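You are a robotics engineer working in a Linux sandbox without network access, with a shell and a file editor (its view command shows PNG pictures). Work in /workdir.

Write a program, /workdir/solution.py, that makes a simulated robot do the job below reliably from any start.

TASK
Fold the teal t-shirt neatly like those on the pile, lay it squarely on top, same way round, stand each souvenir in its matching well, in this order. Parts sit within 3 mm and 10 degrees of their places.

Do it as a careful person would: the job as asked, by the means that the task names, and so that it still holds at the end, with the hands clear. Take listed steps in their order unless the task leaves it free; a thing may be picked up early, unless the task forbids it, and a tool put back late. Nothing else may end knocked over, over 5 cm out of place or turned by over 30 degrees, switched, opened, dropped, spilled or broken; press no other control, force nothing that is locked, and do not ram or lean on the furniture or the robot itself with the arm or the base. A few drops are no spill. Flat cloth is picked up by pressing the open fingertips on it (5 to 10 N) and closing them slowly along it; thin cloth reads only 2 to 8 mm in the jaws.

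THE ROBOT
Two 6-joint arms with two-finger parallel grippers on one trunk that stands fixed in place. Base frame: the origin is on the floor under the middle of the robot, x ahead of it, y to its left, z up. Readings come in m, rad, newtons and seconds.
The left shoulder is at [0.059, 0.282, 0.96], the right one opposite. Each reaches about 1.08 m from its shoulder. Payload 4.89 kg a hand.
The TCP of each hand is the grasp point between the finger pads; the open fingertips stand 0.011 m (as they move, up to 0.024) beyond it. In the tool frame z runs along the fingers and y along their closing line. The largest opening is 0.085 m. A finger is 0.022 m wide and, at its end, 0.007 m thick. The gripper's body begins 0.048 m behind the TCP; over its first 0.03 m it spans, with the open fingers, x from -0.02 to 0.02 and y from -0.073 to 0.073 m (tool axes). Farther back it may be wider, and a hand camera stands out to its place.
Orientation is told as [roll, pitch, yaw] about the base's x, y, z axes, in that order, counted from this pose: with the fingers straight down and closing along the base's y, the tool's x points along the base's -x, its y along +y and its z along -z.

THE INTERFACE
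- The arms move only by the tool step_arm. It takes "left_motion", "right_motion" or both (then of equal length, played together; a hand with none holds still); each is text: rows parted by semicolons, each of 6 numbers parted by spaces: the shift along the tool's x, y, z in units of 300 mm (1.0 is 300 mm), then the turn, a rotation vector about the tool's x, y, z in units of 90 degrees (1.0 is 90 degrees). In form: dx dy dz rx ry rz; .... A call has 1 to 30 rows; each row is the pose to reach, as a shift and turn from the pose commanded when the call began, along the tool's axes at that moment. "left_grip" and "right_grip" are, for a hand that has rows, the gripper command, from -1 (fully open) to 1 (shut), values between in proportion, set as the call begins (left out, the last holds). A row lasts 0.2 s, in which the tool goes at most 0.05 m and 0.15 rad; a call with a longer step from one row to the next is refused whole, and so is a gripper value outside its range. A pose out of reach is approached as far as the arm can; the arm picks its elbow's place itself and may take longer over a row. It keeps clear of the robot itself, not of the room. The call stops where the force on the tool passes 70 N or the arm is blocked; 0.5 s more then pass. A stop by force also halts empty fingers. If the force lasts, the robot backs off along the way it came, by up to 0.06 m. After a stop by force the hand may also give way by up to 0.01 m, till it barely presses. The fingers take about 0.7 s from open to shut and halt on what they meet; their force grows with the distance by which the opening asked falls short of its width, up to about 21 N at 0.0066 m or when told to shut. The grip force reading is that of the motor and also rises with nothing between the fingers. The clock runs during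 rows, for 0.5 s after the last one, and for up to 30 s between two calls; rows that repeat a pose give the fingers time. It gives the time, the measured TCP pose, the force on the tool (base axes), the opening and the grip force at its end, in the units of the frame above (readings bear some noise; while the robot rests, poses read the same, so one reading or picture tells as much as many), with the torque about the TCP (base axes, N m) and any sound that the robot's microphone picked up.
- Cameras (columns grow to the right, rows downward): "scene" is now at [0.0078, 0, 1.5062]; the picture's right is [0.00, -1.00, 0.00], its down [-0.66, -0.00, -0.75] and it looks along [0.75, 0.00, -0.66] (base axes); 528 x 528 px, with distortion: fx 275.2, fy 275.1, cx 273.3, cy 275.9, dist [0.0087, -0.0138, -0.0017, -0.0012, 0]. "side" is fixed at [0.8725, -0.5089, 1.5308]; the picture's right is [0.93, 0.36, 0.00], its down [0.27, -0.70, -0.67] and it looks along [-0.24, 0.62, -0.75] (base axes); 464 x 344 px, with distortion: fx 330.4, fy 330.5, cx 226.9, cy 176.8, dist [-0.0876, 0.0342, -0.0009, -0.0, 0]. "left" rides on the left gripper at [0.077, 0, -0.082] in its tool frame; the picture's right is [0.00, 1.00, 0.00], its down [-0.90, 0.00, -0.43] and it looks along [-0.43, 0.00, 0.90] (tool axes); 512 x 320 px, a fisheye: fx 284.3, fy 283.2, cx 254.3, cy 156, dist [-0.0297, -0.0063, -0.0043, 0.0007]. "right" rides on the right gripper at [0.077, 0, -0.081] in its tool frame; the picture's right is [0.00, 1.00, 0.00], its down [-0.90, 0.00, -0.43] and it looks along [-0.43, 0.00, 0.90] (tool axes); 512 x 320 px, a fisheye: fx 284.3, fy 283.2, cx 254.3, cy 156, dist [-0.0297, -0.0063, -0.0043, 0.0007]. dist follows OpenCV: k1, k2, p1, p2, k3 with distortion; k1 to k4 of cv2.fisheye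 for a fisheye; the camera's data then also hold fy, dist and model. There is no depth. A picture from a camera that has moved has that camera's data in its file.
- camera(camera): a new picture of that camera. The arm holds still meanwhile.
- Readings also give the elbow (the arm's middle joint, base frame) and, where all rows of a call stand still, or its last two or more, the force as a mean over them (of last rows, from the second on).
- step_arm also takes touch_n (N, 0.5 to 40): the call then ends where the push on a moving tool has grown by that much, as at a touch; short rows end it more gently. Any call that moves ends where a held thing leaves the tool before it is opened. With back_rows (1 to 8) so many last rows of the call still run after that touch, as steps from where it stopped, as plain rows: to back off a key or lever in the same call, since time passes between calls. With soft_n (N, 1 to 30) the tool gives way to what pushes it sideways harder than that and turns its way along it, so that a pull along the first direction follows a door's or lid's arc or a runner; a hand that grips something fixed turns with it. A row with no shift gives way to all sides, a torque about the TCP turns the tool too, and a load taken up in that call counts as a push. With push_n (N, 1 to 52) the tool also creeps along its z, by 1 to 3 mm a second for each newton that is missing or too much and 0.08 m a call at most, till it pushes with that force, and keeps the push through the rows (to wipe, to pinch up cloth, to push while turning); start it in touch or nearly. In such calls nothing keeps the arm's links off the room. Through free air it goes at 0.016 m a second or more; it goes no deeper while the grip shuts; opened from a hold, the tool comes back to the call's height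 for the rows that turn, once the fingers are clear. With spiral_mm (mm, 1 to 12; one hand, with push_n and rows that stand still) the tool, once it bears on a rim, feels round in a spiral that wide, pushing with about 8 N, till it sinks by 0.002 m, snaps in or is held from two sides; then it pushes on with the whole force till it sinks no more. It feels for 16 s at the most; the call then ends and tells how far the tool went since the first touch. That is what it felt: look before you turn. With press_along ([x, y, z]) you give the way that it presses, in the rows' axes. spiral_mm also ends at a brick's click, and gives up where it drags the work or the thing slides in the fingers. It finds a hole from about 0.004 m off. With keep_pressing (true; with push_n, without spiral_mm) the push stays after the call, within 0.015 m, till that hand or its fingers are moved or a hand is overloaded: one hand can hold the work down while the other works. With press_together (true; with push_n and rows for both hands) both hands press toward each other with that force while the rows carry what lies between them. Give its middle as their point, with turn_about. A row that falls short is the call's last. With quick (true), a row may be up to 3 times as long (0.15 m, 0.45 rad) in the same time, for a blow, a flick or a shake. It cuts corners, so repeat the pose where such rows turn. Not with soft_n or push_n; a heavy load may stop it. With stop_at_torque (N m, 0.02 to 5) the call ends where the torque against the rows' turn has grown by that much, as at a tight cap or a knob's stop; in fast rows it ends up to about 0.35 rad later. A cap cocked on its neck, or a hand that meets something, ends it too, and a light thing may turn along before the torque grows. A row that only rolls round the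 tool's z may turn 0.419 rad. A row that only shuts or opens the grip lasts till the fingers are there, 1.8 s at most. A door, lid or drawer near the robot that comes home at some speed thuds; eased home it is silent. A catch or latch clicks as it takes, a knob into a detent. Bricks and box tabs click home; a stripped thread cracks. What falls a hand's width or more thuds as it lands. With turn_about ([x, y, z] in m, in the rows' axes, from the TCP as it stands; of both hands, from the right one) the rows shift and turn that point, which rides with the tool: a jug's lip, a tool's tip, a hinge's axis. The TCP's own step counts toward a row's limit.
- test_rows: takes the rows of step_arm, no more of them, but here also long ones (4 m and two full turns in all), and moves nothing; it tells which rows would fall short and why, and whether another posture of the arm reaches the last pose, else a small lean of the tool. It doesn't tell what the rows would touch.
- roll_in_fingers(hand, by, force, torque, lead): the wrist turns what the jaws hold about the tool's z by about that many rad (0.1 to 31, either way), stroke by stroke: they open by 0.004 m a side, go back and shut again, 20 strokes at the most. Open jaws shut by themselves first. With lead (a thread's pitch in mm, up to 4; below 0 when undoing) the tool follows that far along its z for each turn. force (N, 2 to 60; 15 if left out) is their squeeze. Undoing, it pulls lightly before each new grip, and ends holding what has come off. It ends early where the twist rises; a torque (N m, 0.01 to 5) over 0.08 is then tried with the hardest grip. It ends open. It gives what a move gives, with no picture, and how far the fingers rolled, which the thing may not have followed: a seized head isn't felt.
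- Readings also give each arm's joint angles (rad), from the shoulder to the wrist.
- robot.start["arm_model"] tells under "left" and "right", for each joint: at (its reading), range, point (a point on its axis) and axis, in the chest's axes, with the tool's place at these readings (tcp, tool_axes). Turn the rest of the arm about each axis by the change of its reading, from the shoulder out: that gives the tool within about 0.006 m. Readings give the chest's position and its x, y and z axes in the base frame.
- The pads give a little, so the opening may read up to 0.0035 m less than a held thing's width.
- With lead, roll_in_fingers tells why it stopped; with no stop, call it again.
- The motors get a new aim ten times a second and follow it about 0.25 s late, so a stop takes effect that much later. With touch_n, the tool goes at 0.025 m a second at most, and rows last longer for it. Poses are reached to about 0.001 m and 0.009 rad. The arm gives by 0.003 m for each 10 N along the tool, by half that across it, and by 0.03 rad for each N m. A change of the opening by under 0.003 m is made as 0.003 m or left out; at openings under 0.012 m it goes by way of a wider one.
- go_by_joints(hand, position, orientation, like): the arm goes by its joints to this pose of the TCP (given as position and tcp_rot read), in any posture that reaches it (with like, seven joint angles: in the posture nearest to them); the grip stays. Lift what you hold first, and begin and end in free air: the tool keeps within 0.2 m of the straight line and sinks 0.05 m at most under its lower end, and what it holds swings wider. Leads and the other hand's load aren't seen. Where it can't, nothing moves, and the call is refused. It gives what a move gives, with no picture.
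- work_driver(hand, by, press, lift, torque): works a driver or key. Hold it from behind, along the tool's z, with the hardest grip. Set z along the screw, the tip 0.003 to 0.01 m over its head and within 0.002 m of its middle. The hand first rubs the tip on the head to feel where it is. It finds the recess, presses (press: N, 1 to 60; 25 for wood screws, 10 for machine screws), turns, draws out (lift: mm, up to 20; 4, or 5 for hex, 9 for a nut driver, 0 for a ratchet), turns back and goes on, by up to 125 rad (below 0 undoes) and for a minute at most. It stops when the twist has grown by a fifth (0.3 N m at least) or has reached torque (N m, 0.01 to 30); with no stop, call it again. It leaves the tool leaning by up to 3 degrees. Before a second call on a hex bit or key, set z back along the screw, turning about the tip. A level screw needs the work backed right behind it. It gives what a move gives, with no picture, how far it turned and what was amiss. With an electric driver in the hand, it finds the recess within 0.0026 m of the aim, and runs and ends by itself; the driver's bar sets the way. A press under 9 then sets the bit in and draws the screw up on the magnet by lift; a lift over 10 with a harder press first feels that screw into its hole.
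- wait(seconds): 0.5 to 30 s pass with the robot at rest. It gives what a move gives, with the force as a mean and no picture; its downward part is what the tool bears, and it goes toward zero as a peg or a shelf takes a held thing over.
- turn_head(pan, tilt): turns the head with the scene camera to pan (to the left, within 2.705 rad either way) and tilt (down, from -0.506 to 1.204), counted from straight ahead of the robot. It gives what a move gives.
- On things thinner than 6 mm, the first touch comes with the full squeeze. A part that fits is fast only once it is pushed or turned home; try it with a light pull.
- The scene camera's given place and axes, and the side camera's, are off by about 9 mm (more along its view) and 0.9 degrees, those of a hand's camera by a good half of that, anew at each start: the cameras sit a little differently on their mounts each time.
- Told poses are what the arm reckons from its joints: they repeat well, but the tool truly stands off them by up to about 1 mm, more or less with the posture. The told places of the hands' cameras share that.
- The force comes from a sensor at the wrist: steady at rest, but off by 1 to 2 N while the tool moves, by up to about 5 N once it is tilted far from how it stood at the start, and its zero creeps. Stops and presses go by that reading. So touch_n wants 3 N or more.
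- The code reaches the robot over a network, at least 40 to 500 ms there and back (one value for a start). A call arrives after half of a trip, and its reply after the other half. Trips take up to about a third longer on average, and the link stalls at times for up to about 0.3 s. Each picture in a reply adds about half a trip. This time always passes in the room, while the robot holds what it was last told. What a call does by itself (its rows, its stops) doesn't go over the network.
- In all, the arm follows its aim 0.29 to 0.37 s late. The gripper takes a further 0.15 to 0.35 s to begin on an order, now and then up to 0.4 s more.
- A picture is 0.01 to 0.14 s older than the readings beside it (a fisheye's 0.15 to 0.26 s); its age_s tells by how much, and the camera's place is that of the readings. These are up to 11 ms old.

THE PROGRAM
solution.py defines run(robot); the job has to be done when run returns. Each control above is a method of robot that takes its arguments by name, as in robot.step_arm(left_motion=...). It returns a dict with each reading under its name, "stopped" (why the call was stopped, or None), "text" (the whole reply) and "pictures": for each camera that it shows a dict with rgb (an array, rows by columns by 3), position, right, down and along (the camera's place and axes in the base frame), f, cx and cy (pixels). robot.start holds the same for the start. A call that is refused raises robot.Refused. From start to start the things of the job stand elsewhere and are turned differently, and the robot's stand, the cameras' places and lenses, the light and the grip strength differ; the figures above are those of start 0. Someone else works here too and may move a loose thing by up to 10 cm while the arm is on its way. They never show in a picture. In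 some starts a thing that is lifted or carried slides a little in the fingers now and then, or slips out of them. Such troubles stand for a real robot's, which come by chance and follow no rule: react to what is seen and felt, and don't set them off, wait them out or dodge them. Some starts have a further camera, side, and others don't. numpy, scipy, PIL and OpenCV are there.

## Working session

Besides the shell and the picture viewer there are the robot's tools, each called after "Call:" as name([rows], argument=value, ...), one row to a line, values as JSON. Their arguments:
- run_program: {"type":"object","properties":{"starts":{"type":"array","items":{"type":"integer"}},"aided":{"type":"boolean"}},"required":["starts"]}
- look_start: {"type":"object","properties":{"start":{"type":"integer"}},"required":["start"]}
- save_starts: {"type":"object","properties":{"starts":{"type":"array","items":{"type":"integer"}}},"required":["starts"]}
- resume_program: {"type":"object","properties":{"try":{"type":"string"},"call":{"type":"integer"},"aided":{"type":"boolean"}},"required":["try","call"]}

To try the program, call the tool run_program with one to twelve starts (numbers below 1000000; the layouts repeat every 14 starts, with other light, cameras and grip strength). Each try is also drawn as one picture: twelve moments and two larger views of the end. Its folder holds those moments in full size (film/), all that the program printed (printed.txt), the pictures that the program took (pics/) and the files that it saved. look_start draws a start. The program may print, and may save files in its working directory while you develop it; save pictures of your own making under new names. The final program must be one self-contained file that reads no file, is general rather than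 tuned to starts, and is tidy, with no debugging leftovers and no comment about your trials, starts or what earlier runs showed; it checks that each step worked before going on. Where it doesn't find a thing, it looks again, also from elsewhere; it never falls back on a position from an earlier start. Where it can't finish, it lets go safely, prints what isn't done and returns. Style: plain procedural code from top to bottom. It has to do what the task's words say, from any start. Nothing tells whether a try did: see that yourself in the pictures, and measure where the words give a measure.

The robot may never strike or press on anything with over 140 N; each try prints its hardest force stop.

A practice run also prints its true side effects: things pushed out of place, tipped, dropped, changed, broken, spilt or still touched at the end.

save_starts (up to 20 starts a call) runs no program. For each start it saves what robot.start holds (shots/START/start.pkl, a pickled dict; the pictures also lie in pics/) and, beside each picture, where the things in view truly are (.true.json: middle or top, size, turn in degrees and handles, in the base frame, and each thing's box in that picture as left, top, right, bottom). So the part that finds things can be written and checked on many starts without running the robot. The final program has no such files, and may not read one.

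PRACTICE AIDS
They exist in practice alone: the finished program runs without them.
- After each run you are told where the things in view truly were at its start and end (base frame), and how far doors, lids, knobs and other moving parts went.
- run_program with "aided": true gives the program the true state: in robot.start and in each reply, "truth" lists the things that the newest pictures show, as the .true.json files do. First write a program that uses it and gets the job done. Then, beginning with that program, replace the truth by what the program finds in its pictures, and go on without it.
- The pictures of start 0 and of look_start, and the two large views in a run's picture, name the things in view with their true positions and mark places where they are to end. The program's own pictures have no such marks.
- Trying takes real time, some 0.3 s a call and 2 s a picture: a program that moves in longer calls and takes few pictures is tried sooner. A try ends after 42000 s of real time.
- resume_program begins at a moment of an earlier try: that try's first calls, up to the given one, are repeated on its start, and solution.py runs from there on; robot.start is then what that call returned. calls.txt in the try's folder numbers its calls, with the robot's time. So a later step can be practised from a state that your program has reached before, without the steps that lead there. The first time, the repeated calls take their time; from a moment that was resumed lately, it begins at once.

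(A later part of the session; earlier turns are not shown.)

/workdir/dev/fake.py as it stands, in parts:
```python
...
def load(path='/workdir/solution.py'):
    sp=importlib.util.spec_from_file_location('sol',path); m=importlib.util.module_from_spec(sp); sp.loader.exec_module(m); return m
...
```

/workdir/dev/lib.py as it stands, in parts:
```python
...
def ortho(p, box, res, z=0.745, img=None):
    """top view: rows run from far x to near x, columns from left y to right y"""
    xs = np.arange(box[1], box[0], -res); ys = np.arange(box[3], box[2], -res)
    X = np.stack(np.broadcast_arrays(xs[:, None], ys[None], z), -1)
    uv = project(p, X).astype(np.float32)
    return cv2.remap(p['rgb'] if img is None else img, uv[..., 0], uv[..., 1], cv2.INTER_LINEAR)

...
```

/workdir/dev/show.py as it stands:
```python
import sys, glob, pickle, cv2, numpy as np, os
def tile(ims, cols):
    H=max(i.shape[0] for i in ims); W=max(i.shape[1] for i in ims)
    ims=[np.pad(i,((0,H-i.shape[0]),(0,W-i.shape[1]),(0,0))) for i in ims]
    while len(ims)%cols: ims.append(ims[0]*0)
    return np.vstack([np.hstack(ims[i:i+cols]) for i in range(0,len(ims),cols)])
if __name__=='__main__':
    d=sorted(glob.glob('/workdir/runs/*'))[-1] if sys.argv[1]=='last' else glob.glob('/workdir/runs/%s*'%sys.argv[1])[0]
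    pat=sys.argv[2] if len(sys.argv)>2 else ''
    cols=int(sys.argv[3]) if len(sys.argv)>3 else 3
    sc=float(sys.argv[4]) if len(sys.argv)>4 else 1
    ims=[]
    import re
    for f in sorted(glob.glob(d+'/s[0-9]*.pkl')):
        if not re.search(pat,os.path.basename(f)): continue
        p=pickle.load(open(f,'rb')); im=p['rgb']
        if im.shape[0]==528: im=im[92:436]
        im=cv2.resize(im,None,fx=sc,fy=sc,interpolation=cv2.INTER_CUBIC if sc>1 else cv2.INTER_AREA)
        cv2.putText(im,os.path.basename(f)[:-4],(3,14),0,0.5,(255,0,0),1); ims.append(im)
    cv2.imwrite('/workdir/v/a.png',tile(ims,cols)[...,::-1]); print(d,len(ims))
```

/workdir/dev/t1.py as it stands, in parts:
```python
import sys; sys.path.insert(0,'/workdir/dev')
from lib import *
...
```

Call:
run_program(starts=[0,1,2,3,4,5,6,7,8,9,10,11], aided=true)

```text
start 0: the program ran to its end; ended at 199 s after 98 calls; force stops 0; side effects: none; picture: runs/006_start0/film.png
truly, at the start (base frame, m): teal t-shirt middle [0.744, -0.255, 0.766], its own corners (two of the hem, then the upper outer ends) [[0.692, -0.284, 0.746], [0.713, -0.235, 0.742], [0.758, -0.288, 0.741], [0.727, -0.11, 0.747]], the middle of its top edge [0.78, -0.213, 0.742], 20% lying open; souvenir stand middle [0.896, 0.136, 0.747], turned -163.0 degrees; white souvenir pawn middle [0.691, 0.142, 0.762], turned -91.0 degrees; yellow souvenir cube middle [0.836, 0.264, 0.752], turned 6.0 degrees; red souvenir house middle [0.809, 0.013, 0.758], turned -1.0 degrees; purple souvenir tower middle [0.677, 0.294, 0.767], turned 101.0 degrees; orange souvenir vase middle [0.708, -0.007, 0.763], turned 61.0 degrees
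truly, at the end (base frame, m): teal t-shirt middle [0.761, -0.009, 0.741], its own corners (two of the hem, then the upper outer ends) [[0.532, -0.125, 0.72], [0.545, 0.127, 0.678], [0.83, 0.169, 0.741], [0.887, -0.156, 0.741]], the middle of its top edge [0.978, 0.009, 0.742], 81% lying open; souvenir stand middle [0.94, 0.341, 0.747], turned -163.0 degrees; white souvenir pawn middle [0.715, 0.351, 0.762], turned -91.0 degrees; yellow souvenir cube middle [0.775, 0.291, 0.752], turned 6.0 degrees; red souvenir house middle [0.776, 0.37, 0.758], turned -1.0 degrees; purple souvenir tower middle [0.677, 0.294, 0.767], turned 101.0 degrees; orange souvenir vase middle [0.636, 0.351, 0.763], turned 61.0 degrees; folded teal t-shirt middle [0.893, -0.502, 0.771], turned -120.0 degrees; folded teal t-shirt middle [0.898, -0.509, 0.75], turned -122.0 degrees
0 ('tent', 'push', 0.045, False)
done

start 1: the program ran to its end; ended at 197 s after 101 calls; force stops 0; side effects: od tee is still touched; picture: runs/006_start1/film.png
truly, at the start (base frame, m): teal t-shirt middle [0.861, -0.228, 0.766], its own corners (two of the hem, then the upper outer ends) [[0.818, -0.27, 0.746], [0.825, -0.217, 0.742], [0.882, -0.255, 0.741], [0.804, -0.094, 0.747]], the middle of its top edge [0.883, -0.177, 0.742], 20% lying open; souvenir stand middle [0.885, 0.235, 0.747], turned -54.0 degrees; white souvenir pawn middle [0.821, 0.095, 0.762], turned 174.0 degrees; yellow souvenir cube middle [0.729, 0.234, 0.752], turned 75.0 degrees; red souvenir house middle [1.028, -0.001, 0.758], turned 112.0 degrees; purple souvenir tower middle [0.764, -0.145, 0.767], turned 67.0 degrees; orange souvenir vase middle [0.749, -0.033, 0.763], turned 11.0 degrees
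truly, at the end (base frame, m): teal t-shirt middle [0.8, -0.015, 0.751], its own corners (two of the hem, then the upper outer ends) [[0.708, -0.081, 0.748], [0.878, -0.281, 0.751], [0.603, -0.116, 0.722], [0.889, 0.231, 0.755]], the middle of its top edge [0.713, 0.136, 0.742], 62% lying open; souvenir stand middle [0.94, 0.339, 0.747], turned -54.0 degrees; white souvenir pawn middle [0.78, 0.31, 0.762], turned 174.0 degrees; yellow souvenir cube middle [0.719, 0.29, 0.752], turned 75.0 degrees; red souvenir house middle [0.66, 0.31, 0.758], turned 112.0 degrees; purple souvenir tower middle [0.68, 0.39, 0.767], turned 67.0 degrees; orange souvenir vase middle [0.74, 0.37, 0.763], turned 11.0 degrees
1 ('sleeve', 'push', 0.045, False)
FAILED RuntimeError('missed pinch')

start 2: the program ran to its end; ended at 200 s after 105 calls; force stops 0; side effects: none; picture: runs/006_start2/film.png
truly, at the start (base frame, m): teal t-shirt middle [0.873, -0.325, 0.766], its own corners (two of the hem, then the upper outer ends) [[0.825, -0.36, 0.746], [0.84, -0.308, 0.742], [0.891, -0.355, 0.741], [0.838, -0.183, 0.747]], the middle of its top edge [0.904, -0.278, 0.742], 20% lying open; souvenir stand middle [0.934, 0.164, 0.747], turned -143.0 degrees; white souvenir pawn middle [0.77, -0.024, 0.762], turned -117.0 degrees; yellow souvenir cube middle [0.857, -0.127, 0.752], turned 142.0 degrees; red souvenir house middle [0.676, 0.246, 0.758], turned -102.0 degrees; purple souvenir tower middle [0.791, 0.022, 0.767], turned -4.0 degrees; orange souvenir vase middle [0.773, 0.111, 0.763], turned -160.0 degrees
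truly, at the end (base frame, m): teal t-shirt middle [0.77, -0.021, 0.744], its own corners (two of the hem, then the upper outer ends) [[0.564, -0.175, 0.705], [0.541, 0.129, 0.706], [0.853, 0.177, 0.744], [0.859, -0.162, 0.741]], the middle of its top edge [0.987, -0.017, 0.743], 86% lying open; souvenir stand middle [0.957, 0.101, 0.747], turned -143.0 degrees; white souvenir pawn middle [0.612, 0.31, 0.762], turned -116.0 degrees; yellow souvenir cube middle [0.693, 0.37, 0.752], turned 142.0 degrees; red souvenir house middle [0.672, 0.291, 0.758], turned -102.0 degrees; purple souvenir tower middle [0.752, 0.35, 0.767], turned -4.0 degrees; orange souvenir vase middle [0.772, 0.291, 0.763], turned -160.0 degrees; folded teal t-shirt middle [0.849, -0.615, 0.771], turned -65.0 degrees
2 ('tent', 'pos', 0.045, False)
done

start 3: the program ran to its end; ended at 200 s after 121 calls; force stops 1, the hardest at 81 N; side effects: none; picture: runs/006_start3/film.png
truly, at the start (base frame, m): teal t-shirt middle [0.753, -0.377, 0.766], its own corners (two of the hem, then the upper outer ends) [[0.693, -0.38, 0.746], [0.734, -0.345, 0.742], [0.75, -0.412, 0.741], [0.801, -0.239, 0.747]], the middle of its top edge [0.804, -0.355, 0.742], 20% lying open; souvenir stand middle [0.933, 0.16, 0.747], turned -130.0 degrees; white souvenir pawn middle [0.686, 0.164, 0.762], turned -30.0 degrees; yellow souvenir cube middle [0.819, -0.02, 0.752], turned 137.0 degrees; red souvenir house middle [0.707, 0.067, 0.758], turned -5.0 degrees; purple souvenir tower middle [0.745, 0.243, 0.767], turned 96.0 degrees; orange souvenir vase middle [0.723, -0.155, 0.763], turned -95.0 degrees
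truly, at the end (base frame, m): teal t-shirt middle [0.777, -0.057, 0.744], its own corners (two of the hem, then the upper outer ends) [[0.564, -0.211, 0.693], [0.545, 0.101, 0.732], [0.9, 0.146, 0.755], [0.846, -0.212, 0.741]], the middle of its top edge [0.995, -0.07, 0.742], 85% lying open; souvenir stand middle [0.943, 0.163, 0.747], turned -134.0 degrees; white souvenir pawn middle [0.656, 0.291, 0.762], turned -30.0 degrees; yellow souvenir cube middle [0.776, 0.351, 0.752], turned 137.0 degrees; red souvenir house middle [0.795, 0.13, 0.758], turned -13.0 degrees; purple souvenir tower middle [0.736, 0.291, 0.767], turned 96.0 degrees; orange souvenir vase middle [0.616, 0.351, 0.763], turned -95.0 degrees; folded teal t-shirt middle [0.781, -0.614, 0.771], turned -82.0 degrees; folded teal t-shirt middle [0.795, -0.614, 0.75], turned -84.0 degrees
3 ('sleeve', 'pos', 0.045, False)
done

start 4: the program ran to its end; ended at 143 s after 98 calls; force stops 0; side effects: none; picture: runs/006_start4/film.png
truly, at the start (base frame, m): teal t-shirt middle [0.742, -0.218, 0.766], its own corners (two of the hem, then the upper outer ends) [[0.685, -0.236, 0.746], [0.716, -0.192, 0.742], [0.748, -0.253, 0.741], [0.755, -0.073, 0.747]], the middle of its top edge [0.786, -0.184, 0.742], 20% lying open; souvenir stand middle [0.774, 0.062, 0.747], turned 11.0 degrees; white souvenir pawn middle [0.856, 0.294, 0.762], turned 96.0 degrees; yellow souvenir cube middle [0.687, 0.196, 0.752], turned -104.0 degrees; red souvenir house middle [0.925, 0.181, 0.758], turned -4.0 degrees; purple souvenir tower middle [0.923, -0.034, 0.767], turned -161.0 degrees; orange souvenir vase middle [0.614, 0.033, 0.763], turned 38.0 degrees
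truly, at the end (base frame, m): teal t-shirt middle [0.791, -0.012, 0.745], its own corners (two of the hem, then the upper outer ends) [[0.554, -0.191, 0.733], [0.558, 0.118, 0.723], [0.864, 0.128, 0.749], [0.893, -0.17, 0.741]], the middle of its top edge [1.01, 0.003, 0.742], 84% lying open; souvenir stand middle [0.961, 0.36, 0.747], turned 11.0 degrees; white souvenir pawn middle [0.856, 0.294, 0.762], turned 96.0 degrees; yellow souvenir cube middle [0.688, 0.291, 0.752], turned -104.0 degrees; red souvenir house middle [0.768, 0.29, 0.758], turned -4.0 degrees; purple souvenir tower middle [0.748, 0.35, 0.767], turned -161.0 degrees; orange souvenir vase middle [0.608, 0.29, 0.763], turned 38.0 degrees; folded teal t-shirt middle [0.859, -0.572, 0.771], turned -82.0 degrees; folded teal t-shirt middle [0.873, -0.572, 0.75], turned -85.0 degrees
4 ('tent', 'push', 0.045, True)
done

start 5: the program ran to its end; ended at 195 s after 121 calls; force stops 1, the hardest at 70 N; side effects: none; picture: runs/006_start5/film.png
truly, at the start (base frame, m): teal t-shirt middle [0.836, -0.254, 0.766], its own corners (two of the hem, then the upper outer ends) [[0.779, -0.273, 0.746], [0.809, -0.228, 0.742], [0.843, -0.288, 0.741], [0.846, -0.109, 0.747]], the middle of its top edge [0.879, -0.219, 0.742], 21% lying open; souvenir stand middle [0.927, 0.188, 0.747], turned -145.0 degrees; white souvenir pawn middle [0.689, 0.013, 0.762], turned -130.0 degrees; yellow souvenir cube middle [0.709, 0.223, 0.752], turned 115.0 degrees; red souvenir house middle [0.786, 0.151, 0.758], turned -64.0 degrees; purple souvenir tower middle [0.72, 0.13, 0.767], turned -17.0 degrees; orange souvenir vase middle [0.65, 0.092, 0.763], turned 89.0 degrees
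truly, at the end (base frame, m): teal t-shirt middle [0.789, -0.045, 0.745], its own corners (two of the hem, then the upper outer ends) [[0.555, -0.221, 0.714], [0.561, 0.111, 0.709], [0.886, 0.139, 0.741], [0.839, -0.227, 0.741]], the middle of its top edge [1.007, -0.044, 0.742], 85% lying open; souvenir stand middle [0.936, 0.327, 0.747], turned -143.0 degrees; white souvenir pawn middle [0.632, 0.37, 0.762], turned -130.0 degrees; yellow souvenir cube middle [0.713, 0.29, 0.752], turned 115.0 degrees; red souvenir house middle [0.771, 0.311, 0.758], turned -64.0 degrees; purple souvenir tower middle [0.632, 0.291, 0.767], turned -17.0 degrees; orange souvenir vase middle [0.692, 0.351, 0.763], turned 88.0 degrees
5 ('sleeve', 'push', 0.045, True)
done

start 6: the program ran to its end; ended at 168 s after 98 calls; force stops 0; side effects: none; picture: runs/006_start6/film.png
truly, at the start (base frame, m): teal t-shirt middle [0.754, -0.257, 0.766], its own corners (two of the hem, then the upper outer ends) [[0.713, -0.301, 0.746], [0.719, -0.247, 0.742], [0.777, -0.284, 0.741], [0.695, -0.124, 0.747]], the middle of its top edge [0.776, -0.206, 0.742], 20% lying open; souvenir stand middle [0.897, 0.117, 0.747], turned 65.0 degrees; white souvenir pawn middle [0.736, 0.244, 0.762], turned -51.0 degrees; yellow souvenir cube middle [0.808, 0.228, 0.752], turned 91.0 degrees; red souvenir house middle [0.641, 0.013, 0.758], turned -78.0 degrees; purple souvenir tower middle [0.657, 0.287, 0.767], turned -132.0 degrees; orange souvenir vase middle [0.642, 0.14, 0.763], turned 129.0 degrees
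truly, at the end (base frame, m): teal t-shirt middle [0.784, -0.027, 0.744], its own corners (two of the hem, then the upper outer ends) [[0.556, 0.126, 0.706], [0.562, -0.201, 0.724], [0.882, -0.144, 0.741], [0.874, 0.15, 0.741]], the middle of its top edge [1.001, -0.018, 0.742], 85% lying open; souvenir stand middle [0.94, 0.34, 0.747], turned 65.0 degrees; white souvenir pawn middle [0.736, 0.291, 0.762], turned -52.0 degrees; yellow souvenir cube middle [0.775, 0.351, 0.752], turned 91.0 degrees; red souvenir house middle [0.695, 0.371, 0.758], turned -78.0 degrees; purple souvenir tower middle [0.657, 0.287, 0.767], turned -132.0 degrees; orange souvenir vase middle [0.637, 0.352, 0.763], turned 130.0 degrees; folded teal t-shirt middle [0.84, -0.519, 0.771], turned -115.0 degrees; folded teal t-shirt middle [0.846, -0.525, 0.75], turned -118.0 degrees
6 ('tent', 'push', 0.06, False)
done

start 7: the program ran to its end; ended at 129 s after 80 calls; force stops 0; side effects: od tee is still touched; picture: runs/006_start7/film.png
truly, at the start (base frame, m): teal t-shirt middle [0.835, -0.301, 0.766], its own corners (two of the hem, then the upper outer ends) [[0.785, -0.334, 0.746], [0.802, -0.283, 0.742], [0.851, -0.332, 0.741], [0.805, -0.158, 0.747]], the middle of its top edge [0.867, -0.255, 0.742], 20% lying open; souvenir stand middle [0.894, 0.064, 0.747], turned 99.0 degrees; white souvenir pawn middle [0.864, -0.193, 0.762], turned -167.0 degrees; yellow souvenir cube middle [0.727, 0.041, 0.752], turned 64.0 degrees; red souvenir house middle [0.684, 0.149, 0.758], turned -83.0 degrees; purple souvenir tower middle [0.738, 0.204, 0.767], turned 44.0 degrees; orange souvenir vase middle [0.753, -0.107, 0.763], turned -84.0 degrees
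truly, at the end (base frame, m): teal t-shirt middle [0.761, -0.031, 1.104], its own corners (two of the hem, then the upper outer ends) [[0.734, -0.207, 1.066], [0.76, -0.222, 1.123], [0.761, 0.129, 1.131], [0.74, 0.184, 1.175]], the middle of its top edge [0.766, 0.104, 0.934], 18% lying open; souvenir stand middle [0.939, 0.34, 0.747], turned 99.0 degrees; white souvenir pawn middle [0.776, 0.369, 0.762], turned -167.0 degrees; yellow souvenir cube middle [0.716, 0.35, 0.752], turned 64.0 degrees; red souvenir house middle [0.656, 0.29, 0.758], turned -83.0 degrees; purple souvenir tower middle [0.735, 0.29, 0.767], turned 44.0 degrees; orange souvenir vase middle [0.636, 0.349, 0.763], turned -85.0 degrees
7 ('shoulder', 'push', 0.06, False)
FAILED RuntimeError('not diagonal')

start 8: the program ran to its end; ended at 130 s after 91 calls; force stops 0; side effects: none; picture: runs/006_start8/film.png
truly, at the start (base frame, m): teal t-shirt middle [0.85, -0.216, 0.766], its own corners (two of the hem, then the upper outer ends) [[0.805, -0.255, 0.746], [0.815, -0.202, 0.742], [0.87, -0.245, 0.741], [0.803, -0.078, 0.747]], the middle of its top edge [0.876, -0.167, 0.742], 20% lying open; souvenir stand middle [0.823, 0.086, 0.747], turned -4.0 degrees; white souvenir pawn middle [0.82, 0.266, 0.762], turned 59.0 degrees; yellow souvenir cube middle [0.883, 0.304, 0.752], turned 54.0 degrees; red souvenir house middle [0.711, 0.308, 0.758], turned -83.0 degrees; purple souvenir tower middle [0.64, 0.168, 0.767], turned 102.0 degrees; orange souvenir vase middle [0.636, 0.23, 0.763], turned 82.0 degrees; folded teal t-shirt middle [0.745, -0.529, 0.771], turned -77.0 degrees; folded teal t-shirt middle [0.758, -0.528, 0.75], turned -80.0 degrees
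truly, at the end (base frame, m): teal t-shirt middle [0.782, -0.046, 0.745], its own corners (two of the hem, then the upper outer ends) [[0.554, 0.111, 0.73], [0.562, -0.217, 0.698], [0.828, -0.188, 0.741], [0.883, 0.173, 0.741]], the middle of its top edge [1.001, -0.065, 0.742], 78% lying open; souvenir stand middle [0.96, 0.399, 0.747], turned -4.0 degrees; white souvenir pawn middle [0.788, 0.289, 0.762], turned 59.0 degrees; yellow souvenir cube middle [0.883, 0.304, 0.752], turned 54.0 degrees; red souvenir house middle [0.711, 0.308, 0.758], turned -83.0 degrees; purple souvenir tower middle [0.609, 0.29, 0.767], turned 102.0 degrees; orange souvenir vase middle [0.627, 0.37, 0.763], turned 82.0 degrees; folded teal t-shirt middle [0.745, -0.529, 0.771], turned -77.0 degrees; folded teal t-shirt middle [0.758, -0.528, 0.75], turned -80.0 degrees
8 ('tent', 'pos', 0.03, False)
done

start 9: the program ran to its end; ended at 161 s after 90 calls; force stops 1, the hardest at 70 N; side effects: od tee is still touched; picture: runs/006_start9/film.png
truly, at the start (base frame, m): teal t-shirt middle [0.826, -0.127, 0.766], its own corners (two of the hem, then the upper outer ends) [[0.766, -0.125, 0.746], [0.81, -0.094, 0.742], [0.821, -0.162, 0.741], [0.886, 0.006, 0.747]], the middle of its top edge [0.879, -0.109, 0.742], 20% lying open; souvenir stand middle [0.845, 0.183, 0.747], turned -108.0 degrees; white souvenir pawn middle [0.733, 0.337, 0.762], turned -16.0 degrees; yellow souvenir cube middle [0.638, 0.005, 0.752], turned -35.0 degrees; red souvenir house middle [0.721, 0.276, 0.758], turned -120.0 degrees; purple souvenir tower middle [0.63, 0.242, 0.767], turned 35.0 degrees; orange souvenir vase middle [0.826, 0.339, 0.763], turned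 -170.0 degrees; folded teal t-shirt middle [0.854, -0.488, 0.771], turned -58.0 degrees
truly, at the end (base frame, m): teal t-shirt middle [0.88, -0.023, 0.747], its own corners (two of the hem, then the upper outer ends) [[0.679, -0.15, 0.742], [0.702, 0.163, 0.77], [0.989, 0.213, 0.757], [0.979, -0.278, 0.744]], the middle of its top edge [0.898, -0.027, 0.746], 70% lying open; souvenir stand middle [0.94, 0.36, 0.747], turned -108.0 degrees; white souvenir pawn middle [0.733, 0.337, 0.762], turned -16.0 degrees; yellow souvenir cube middle [0.672, 0.35, 0.752], turned -35.0 degrees; red souvenir house middle [0.721, 0.276, 0.758], turned -120.0 degrees; purple souvenir tower middle [0.633, 0.291, 0.767], turned 35.0 degrees; orange souvenir vase middle [0.826, 0.339, 0.763], turned -170.0 degrees; folded teal t-shirt middle [0.854, -0.488, 0.771], turned -58.0 degrees; folded teal t-shirt middle [0.866, -0.489, 0.75], turned -60.0 degrees
9 ('sleeve', 'push', 0.03, False)
FAILED RuntimeError('missed pinch')

start 10: the program ran to its end; ended at 166 s after 104 calls; force stops 0; side effects: none; picture: runs/006_start10/film.png
truly, at the start (base frame, m): teal t-shirt middle [0.825, -0.372, 0.766], its own corners (two of the hem, then the upper outer ends) [[0.767, -0.389, 0.746], [0.799, -0.345, 0.742], [0.83, -0.407, 0.741], [0.841, -0.227, 0.747]], the middle of its top edge [0.869, -0.339, 0.742], 20% lying open; souvenir stand middle [0.869, 0.124, 0.747], turned 100.0 degrees; white souvenir pawn middle [0.857, -0.002, 0.762], turned -74.0 degrees; yellow souvenir cube middle [0.611, -0.056, 0.752], turned 96.0 degrees; red souvenir house middle [0.747, 0.219, 0.758], turned 76.0 degrees; purple souvenir tower middle [0.666, 0.046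, 0.767], turned 58.0 degrees; orange souvenir vase middle [0.637, 0.136, 0.763], turned 144.0 degrees
truly, at the end (base frame, m): teal t-shirt middle [0.867, -0.042, 0.748], its own corners (two of the hem, then the upper outer ends) [[0.674, -0.227, 0.741], [0.679, 0.074, 0.742], [0.93, 0.138, 0.744], [0.93, -0.129, 0.746]], the middle of its top edge [0.989, -0.01, 0.752], 71% lying open; souvenir stand middle [0.94, 0.34, 0.747], turned 100.0 degrees; white souvenir pawn middle [0.764, 0.349, 0.762], turned -74.0 degrees; yellow souvenir cube middle [0.625, 0.41, 0.752], turned 96.0 degrees; red souvenir house middle [0.744, 0.29, 0.758], turned 76.0 degrees; purple souvenir tower middle [0.664, 0.35, 0.767], turned 58.0 degrees; orange souvenir vase middle [0.645, 0.29, 0.763], turned 144.0 degrees; folded teal t-shirt middle [0.874, -0.619, 0.771], turned -78.0 degrees
10 ('shoulder', 'pos', 0.045, True)
solution.py:320: RuntimeWarning: invalid value encountered in arccos
  R = lean(h, A(P[0], P[1], 0.8), yaw); t = np.arccos(-R[2, 2])
FAILED ValueError('arange: cannot compute length')

start 11: the program ran to its end; ended at 190 s after 114 calls; force stops 0; side effects: none; picture: runs/006_start11/film.png
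truly, at the start (base frame, m): teal t-shirt middle [0.748, -0.418, 0.766], its own corners (two of the hem, then the upper outer ends) [[0.689, -0.425, 0.746], [0.727, -0.387, 0.742], [0.749, -0.453, 0.741], [0.787, -0.277, 0.747]], the middle of its top edge [0.798, -0.392, 0.742], 21% lying open; souvenir stand middle [0.858, -0.077, 0.747], turned 115.0 degrees; white souvenir pawn middle [0.664, 0.009, 0.762], turned -45.0 degrees; yellow souvenir cube middle [1.024, 0.005, 0.752], turned -155.0 degrees; red souvenir house middle [0.732, -0.113, 0.758], turned -95.0 degrees; purple souvenir tower middle [0.612, -0.113, 0.767], turned -46.0 degrees; orange souvenir vase middle [0.806, 0.099, 0.763], turned 23.0 degrees; folded teal t-shirt middle [0.812, -0.707, 0.771], turned -77.0 degrees
truly, at the end (base frame, m): teal t-shirt middle [0.675, 0.063, 0.751], its own corners (two of the hem, then the upper outer ends) [[0.538, -0.174, 0.706], [0.554, 0.137, 0.703], [0.872, 0.206, 0.744], [0.653, 0.068, 0.741]], the middle of its top edge [0.686, 0.138, 0.742], 40% lying open; souvenir stand middle [0.939, 0.341, 0.747], turned 115.0 degrees; white souvenir pawn middle [0.665, 0.29, 0.762], turned -45.0 degrees; yellow souvenir cube middle [0.744, 0.35, 0.752], turned -155.0 degrees; red souvenir house middle [0.684, 0.371, 0.758], turned -95.0 degrees; purple souvenir tower middle [0.624, 0.35, 0.767], turned -46.0 degrees; orange souvenir vase middle [0.764, 0.29, 0.763], turned 23.0 degrees
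11 ('tent', 'pos', 0.06, True)
done
```

```bash
cd /workdir; ls runs
```

```text
002_start8
003_start8
004_start8
005_start11
005_start12
005_start8
005_start9
006_start0
006_start1
006_start10
006_start11
006_start2
006_start3
006_start4
006_start5
006_start6
006_start7
006_start8
006_start9
```

```bash
cd /workdir
python3 - <<'EOF'
import sys,glob; sys.path.insert(0,'/workdir/dev')
from lib import *
from show import tile
ims=[]
for k in range(12):
    fs=sorted(glob.glob(f'runs/006_start{k}/s*_laid_scene.pkl'))
    for f in fs:
        p=pickle.load(open(f,'rb'))
        l=pickle.load(open(f.replace('_laid_scene','_laid_right').replace(f.split('/')[-1][:4],'s%03d'%(int(f.split('/')[-1][1:4])+2)),'rb'))
        im=ortho(p,(0.48,1.1,-0.38,0.32),0.002,0.743)
        cv2.putText(im,str(k),(5,20),0,0.7,(255,0,0),2); ims.append(im)
cv2.imwrite('v/a.png',tile(ims,5)[...,::-1])
EOF
grep -h -E "tip |pair|side " runs/006_start*/log.txt | cut -c1-130
```

```text
[107.5] tip [0.6065, 0.0029, 1.115] true 2 [0.64, -0.019, 1.108] err [-0.0335, 0.0219, 0.007]
[131.6] tip [0.6869, 0.0752, 1.044] true 0 [0.569, 0.024, 1.009] err [0.1179, 0.0512, 0.035]
[139.5] pair 2 0 0.528
[143.5] side -1.0 0.194
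[141.9] tip [0.5858, 0.0366, 1.1407] true 3 [0.576, 0.046, 1.132] err [0.0098, -0.0094, 0.0087]
[163.4] tip [0.5592, -0.0473, 1.0447] true 1 [0.556, -0.051, 1.028] err [0.0032, 0.0037, 0.0167]
[170.9] pair 3 1 0.4973
[96.8] tip [0.5962, 0.0408, 1.1493] true 2 [0.641, -0.031, 1.103] err [-0.0448, 0.0718, 0.0463]
[115.1] tip [0.5873, 0.0243, 1.0557] true 0 [0.59, 0.026, 1.034] err [-0.0027, -0.0017, 0.0217]
[124.2] pair 2 0 0.4863
[125.2] tip [0.6338, -0.0362, 1.1005] true 2 [0.632, -0.041, 1.099] err [0.0018, 0.0048, 0.0015]
[141.8] tip [0.6178, -0.0358, 1.0781] true 0 [0.609, -0.032, 1.042] err [0.0088, -0.0038, 0.0361]
[147.2] pair 2 0 0.495
[150.8] side 1.0 0.221
[119.0] tip [0.5738, 0.0322, 1.1345] true 2 [0.681, -0.015, 1.13] err [-0.1072, 0.0472, 0.0045]
[141.8] tip [0.5847, -0.0262, 1.0097] true 0 [0.585, -0.029, 1.0] err [-0.0003, 0.0028, 0.0097]
[150.0] pair 2 0 0.5323
[153.8] side 1.0 0.219
[106.1] tip [0.6143, -0.0193, 1.1053] true 2 [0.619, -0.025, 1.1] err [-0.0047, 0.0057, 0.0053]
[123.1] tip [0.6338, 0.0074, 1.0673] true 0 [0.62, 0.003, 1.037] err [0.0138, 0.0044, 0.0303]
[128.8] pair 2 0 0.5
[81.0] tip [0.6172, -0.0271, 1.1111] true 2 [0.632, -0.027, 1.102] err [-0.0148, -0.0001, 0.0091]
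[94.6] tip [0.5912, -0.0034, 1.0585] true 0 [0.609, 0.018, 1.031] err [-0.0178, -0.0214, 0.0275]
[103.1] pair 2 0 0.506
[106.6] side 1.0 0.227
[101.2] tip [0.6107, -0.0095, 1.1085] true 2 [0.613, -0.012, 1.1] err [-0.0023, 0.0025, 0.0085]
[120.2] tip [0.6097, -0.0111, 1.0487] true 0 [0.601, -0.011, 1.041] err [0.0087, -0.0001, 0.0077]
[126.5] pair 2 0 0.4933
[93.8] tip [0.5698, 0.0566, 1.1433] true 3 [0.571, 0.059, 1.13] err [-0.0012, -0.0024, 0.0133]
[111.2] tip [0.5601, -0.0679, 1.0388] true 1 [0.564, -0.058, 1.031] err [-0.0039, -0.0099, 0.0078]
[120.5] pair 3 1 0.5032
[124.2] side 1.0 0.223
[97.5] tip [0.5808, 0.0507, 1.131] true 2 [0.687, -0.001, 1.119] err [-0.1062, 0.0517, 0.012]
[116.5] tip [0.5799, -0.0458, 1.1326] true 1 [0.627, 0.012, 1.157] err [-0.0471, -0.0578, -0.0244]
[125.3] pair 2 1 0.38
[68.5] tip [0.5983, 0.0618, 1.1454] true 3 [0.602, 0.067, 1.135] err [-0.0037, -0.0052, 0.0104]
[83.0] tip [0.5594, -0.0615, 1.0413] true 1 [0.554, -0.06, 1.03] err [0.0054, -0.0015, 0.0113]
[91.5] pair 3 1 0.5007
[95.1] side 1.0 0.209
[70.4] tip [0.5798, 0.0053, 1.1326] true 2 [0.619, -0.034, 1.093] err [-0.0392, 0.0393, 0.0396]
[89.0] tip [0.6117, -0.053, 1.044] true 0 [0.597, -0.051, 1.028] err [0.0147, -0.002, 0.016]
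[99.0] pair 2 0 0.498
```

View /workdir/v/a.png

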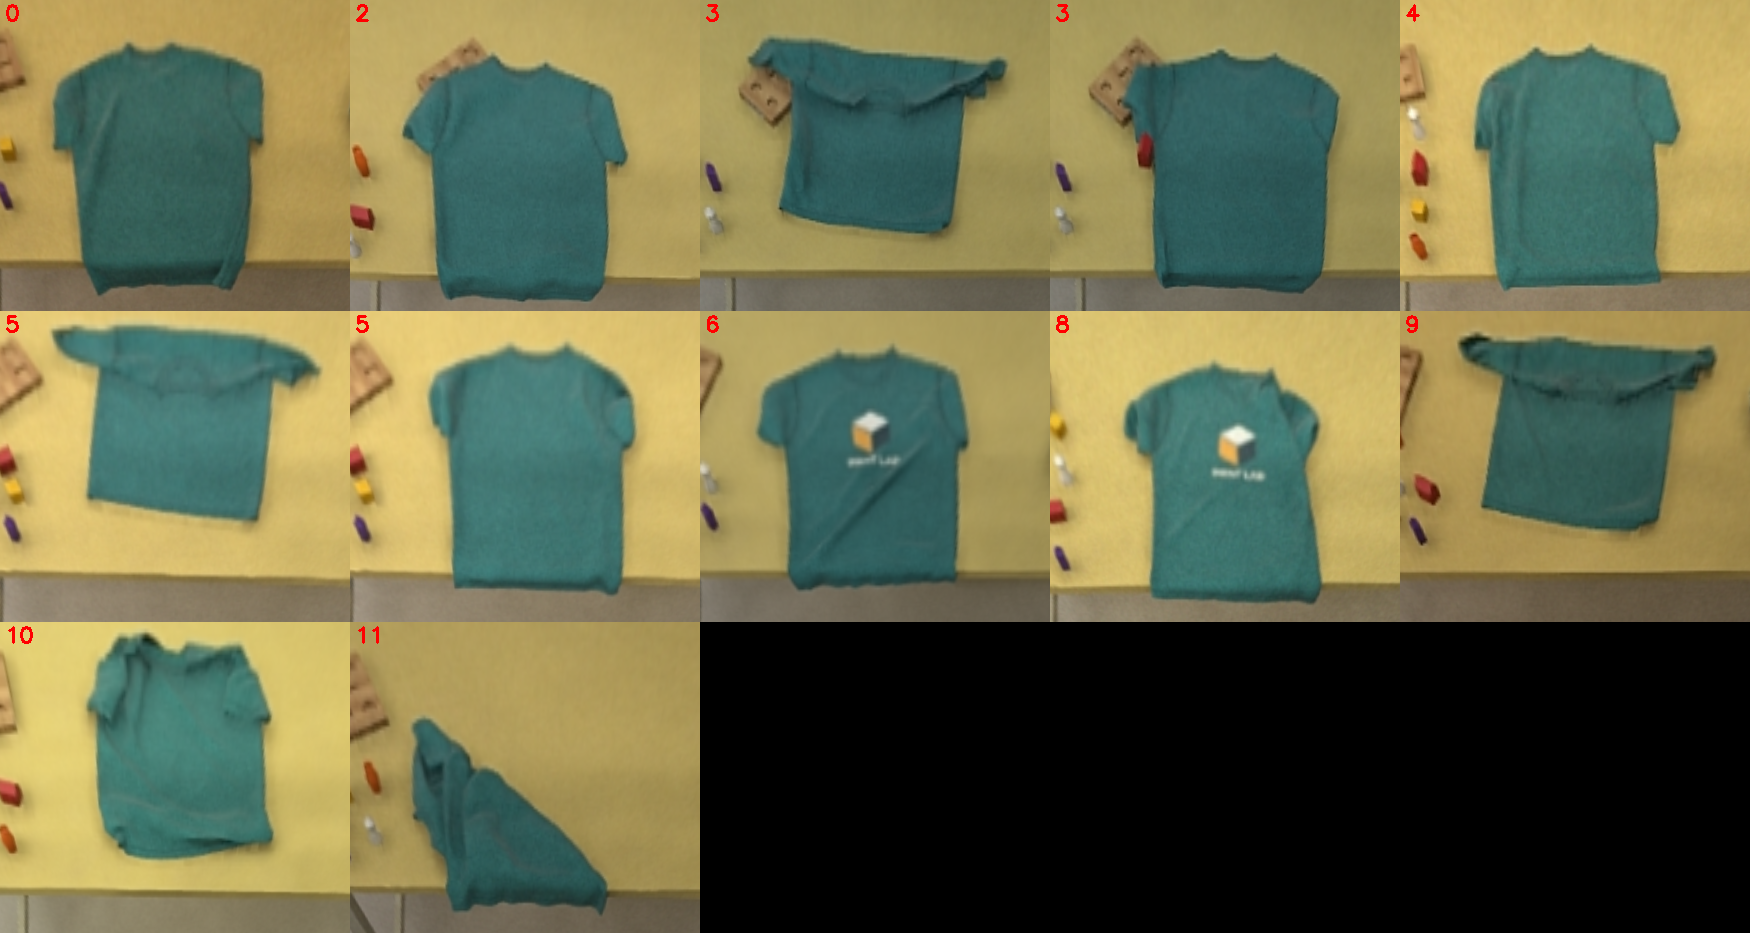

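```bash
cd /workdir; ls; ls dev runs; wc -l dev/*.py
```

```text
dev
pics
runs
shots
solution.py
start0
v
dev:
clear0.py
cloth0.py
exp1.py
fake.py
lib.py
mk.sh
show.py
t1.py

runs:
002_start8
003_start8
004_start8
005_start11
005_start12
005_start8
005_start9
006_start0
006_start1
006_start10
006_start11
006_start2
006_start3
006_start4
006_start5
006_start6
006_start7
006_start8
006_start9
   97 dev/clear0.py
   81 dev/cloth0.py
   86 dev/exp1.py
   26 dev/fake.py
  169 dev/lib.py
   20 dev/show.py
   25 dev/t1.py
  504 total
```

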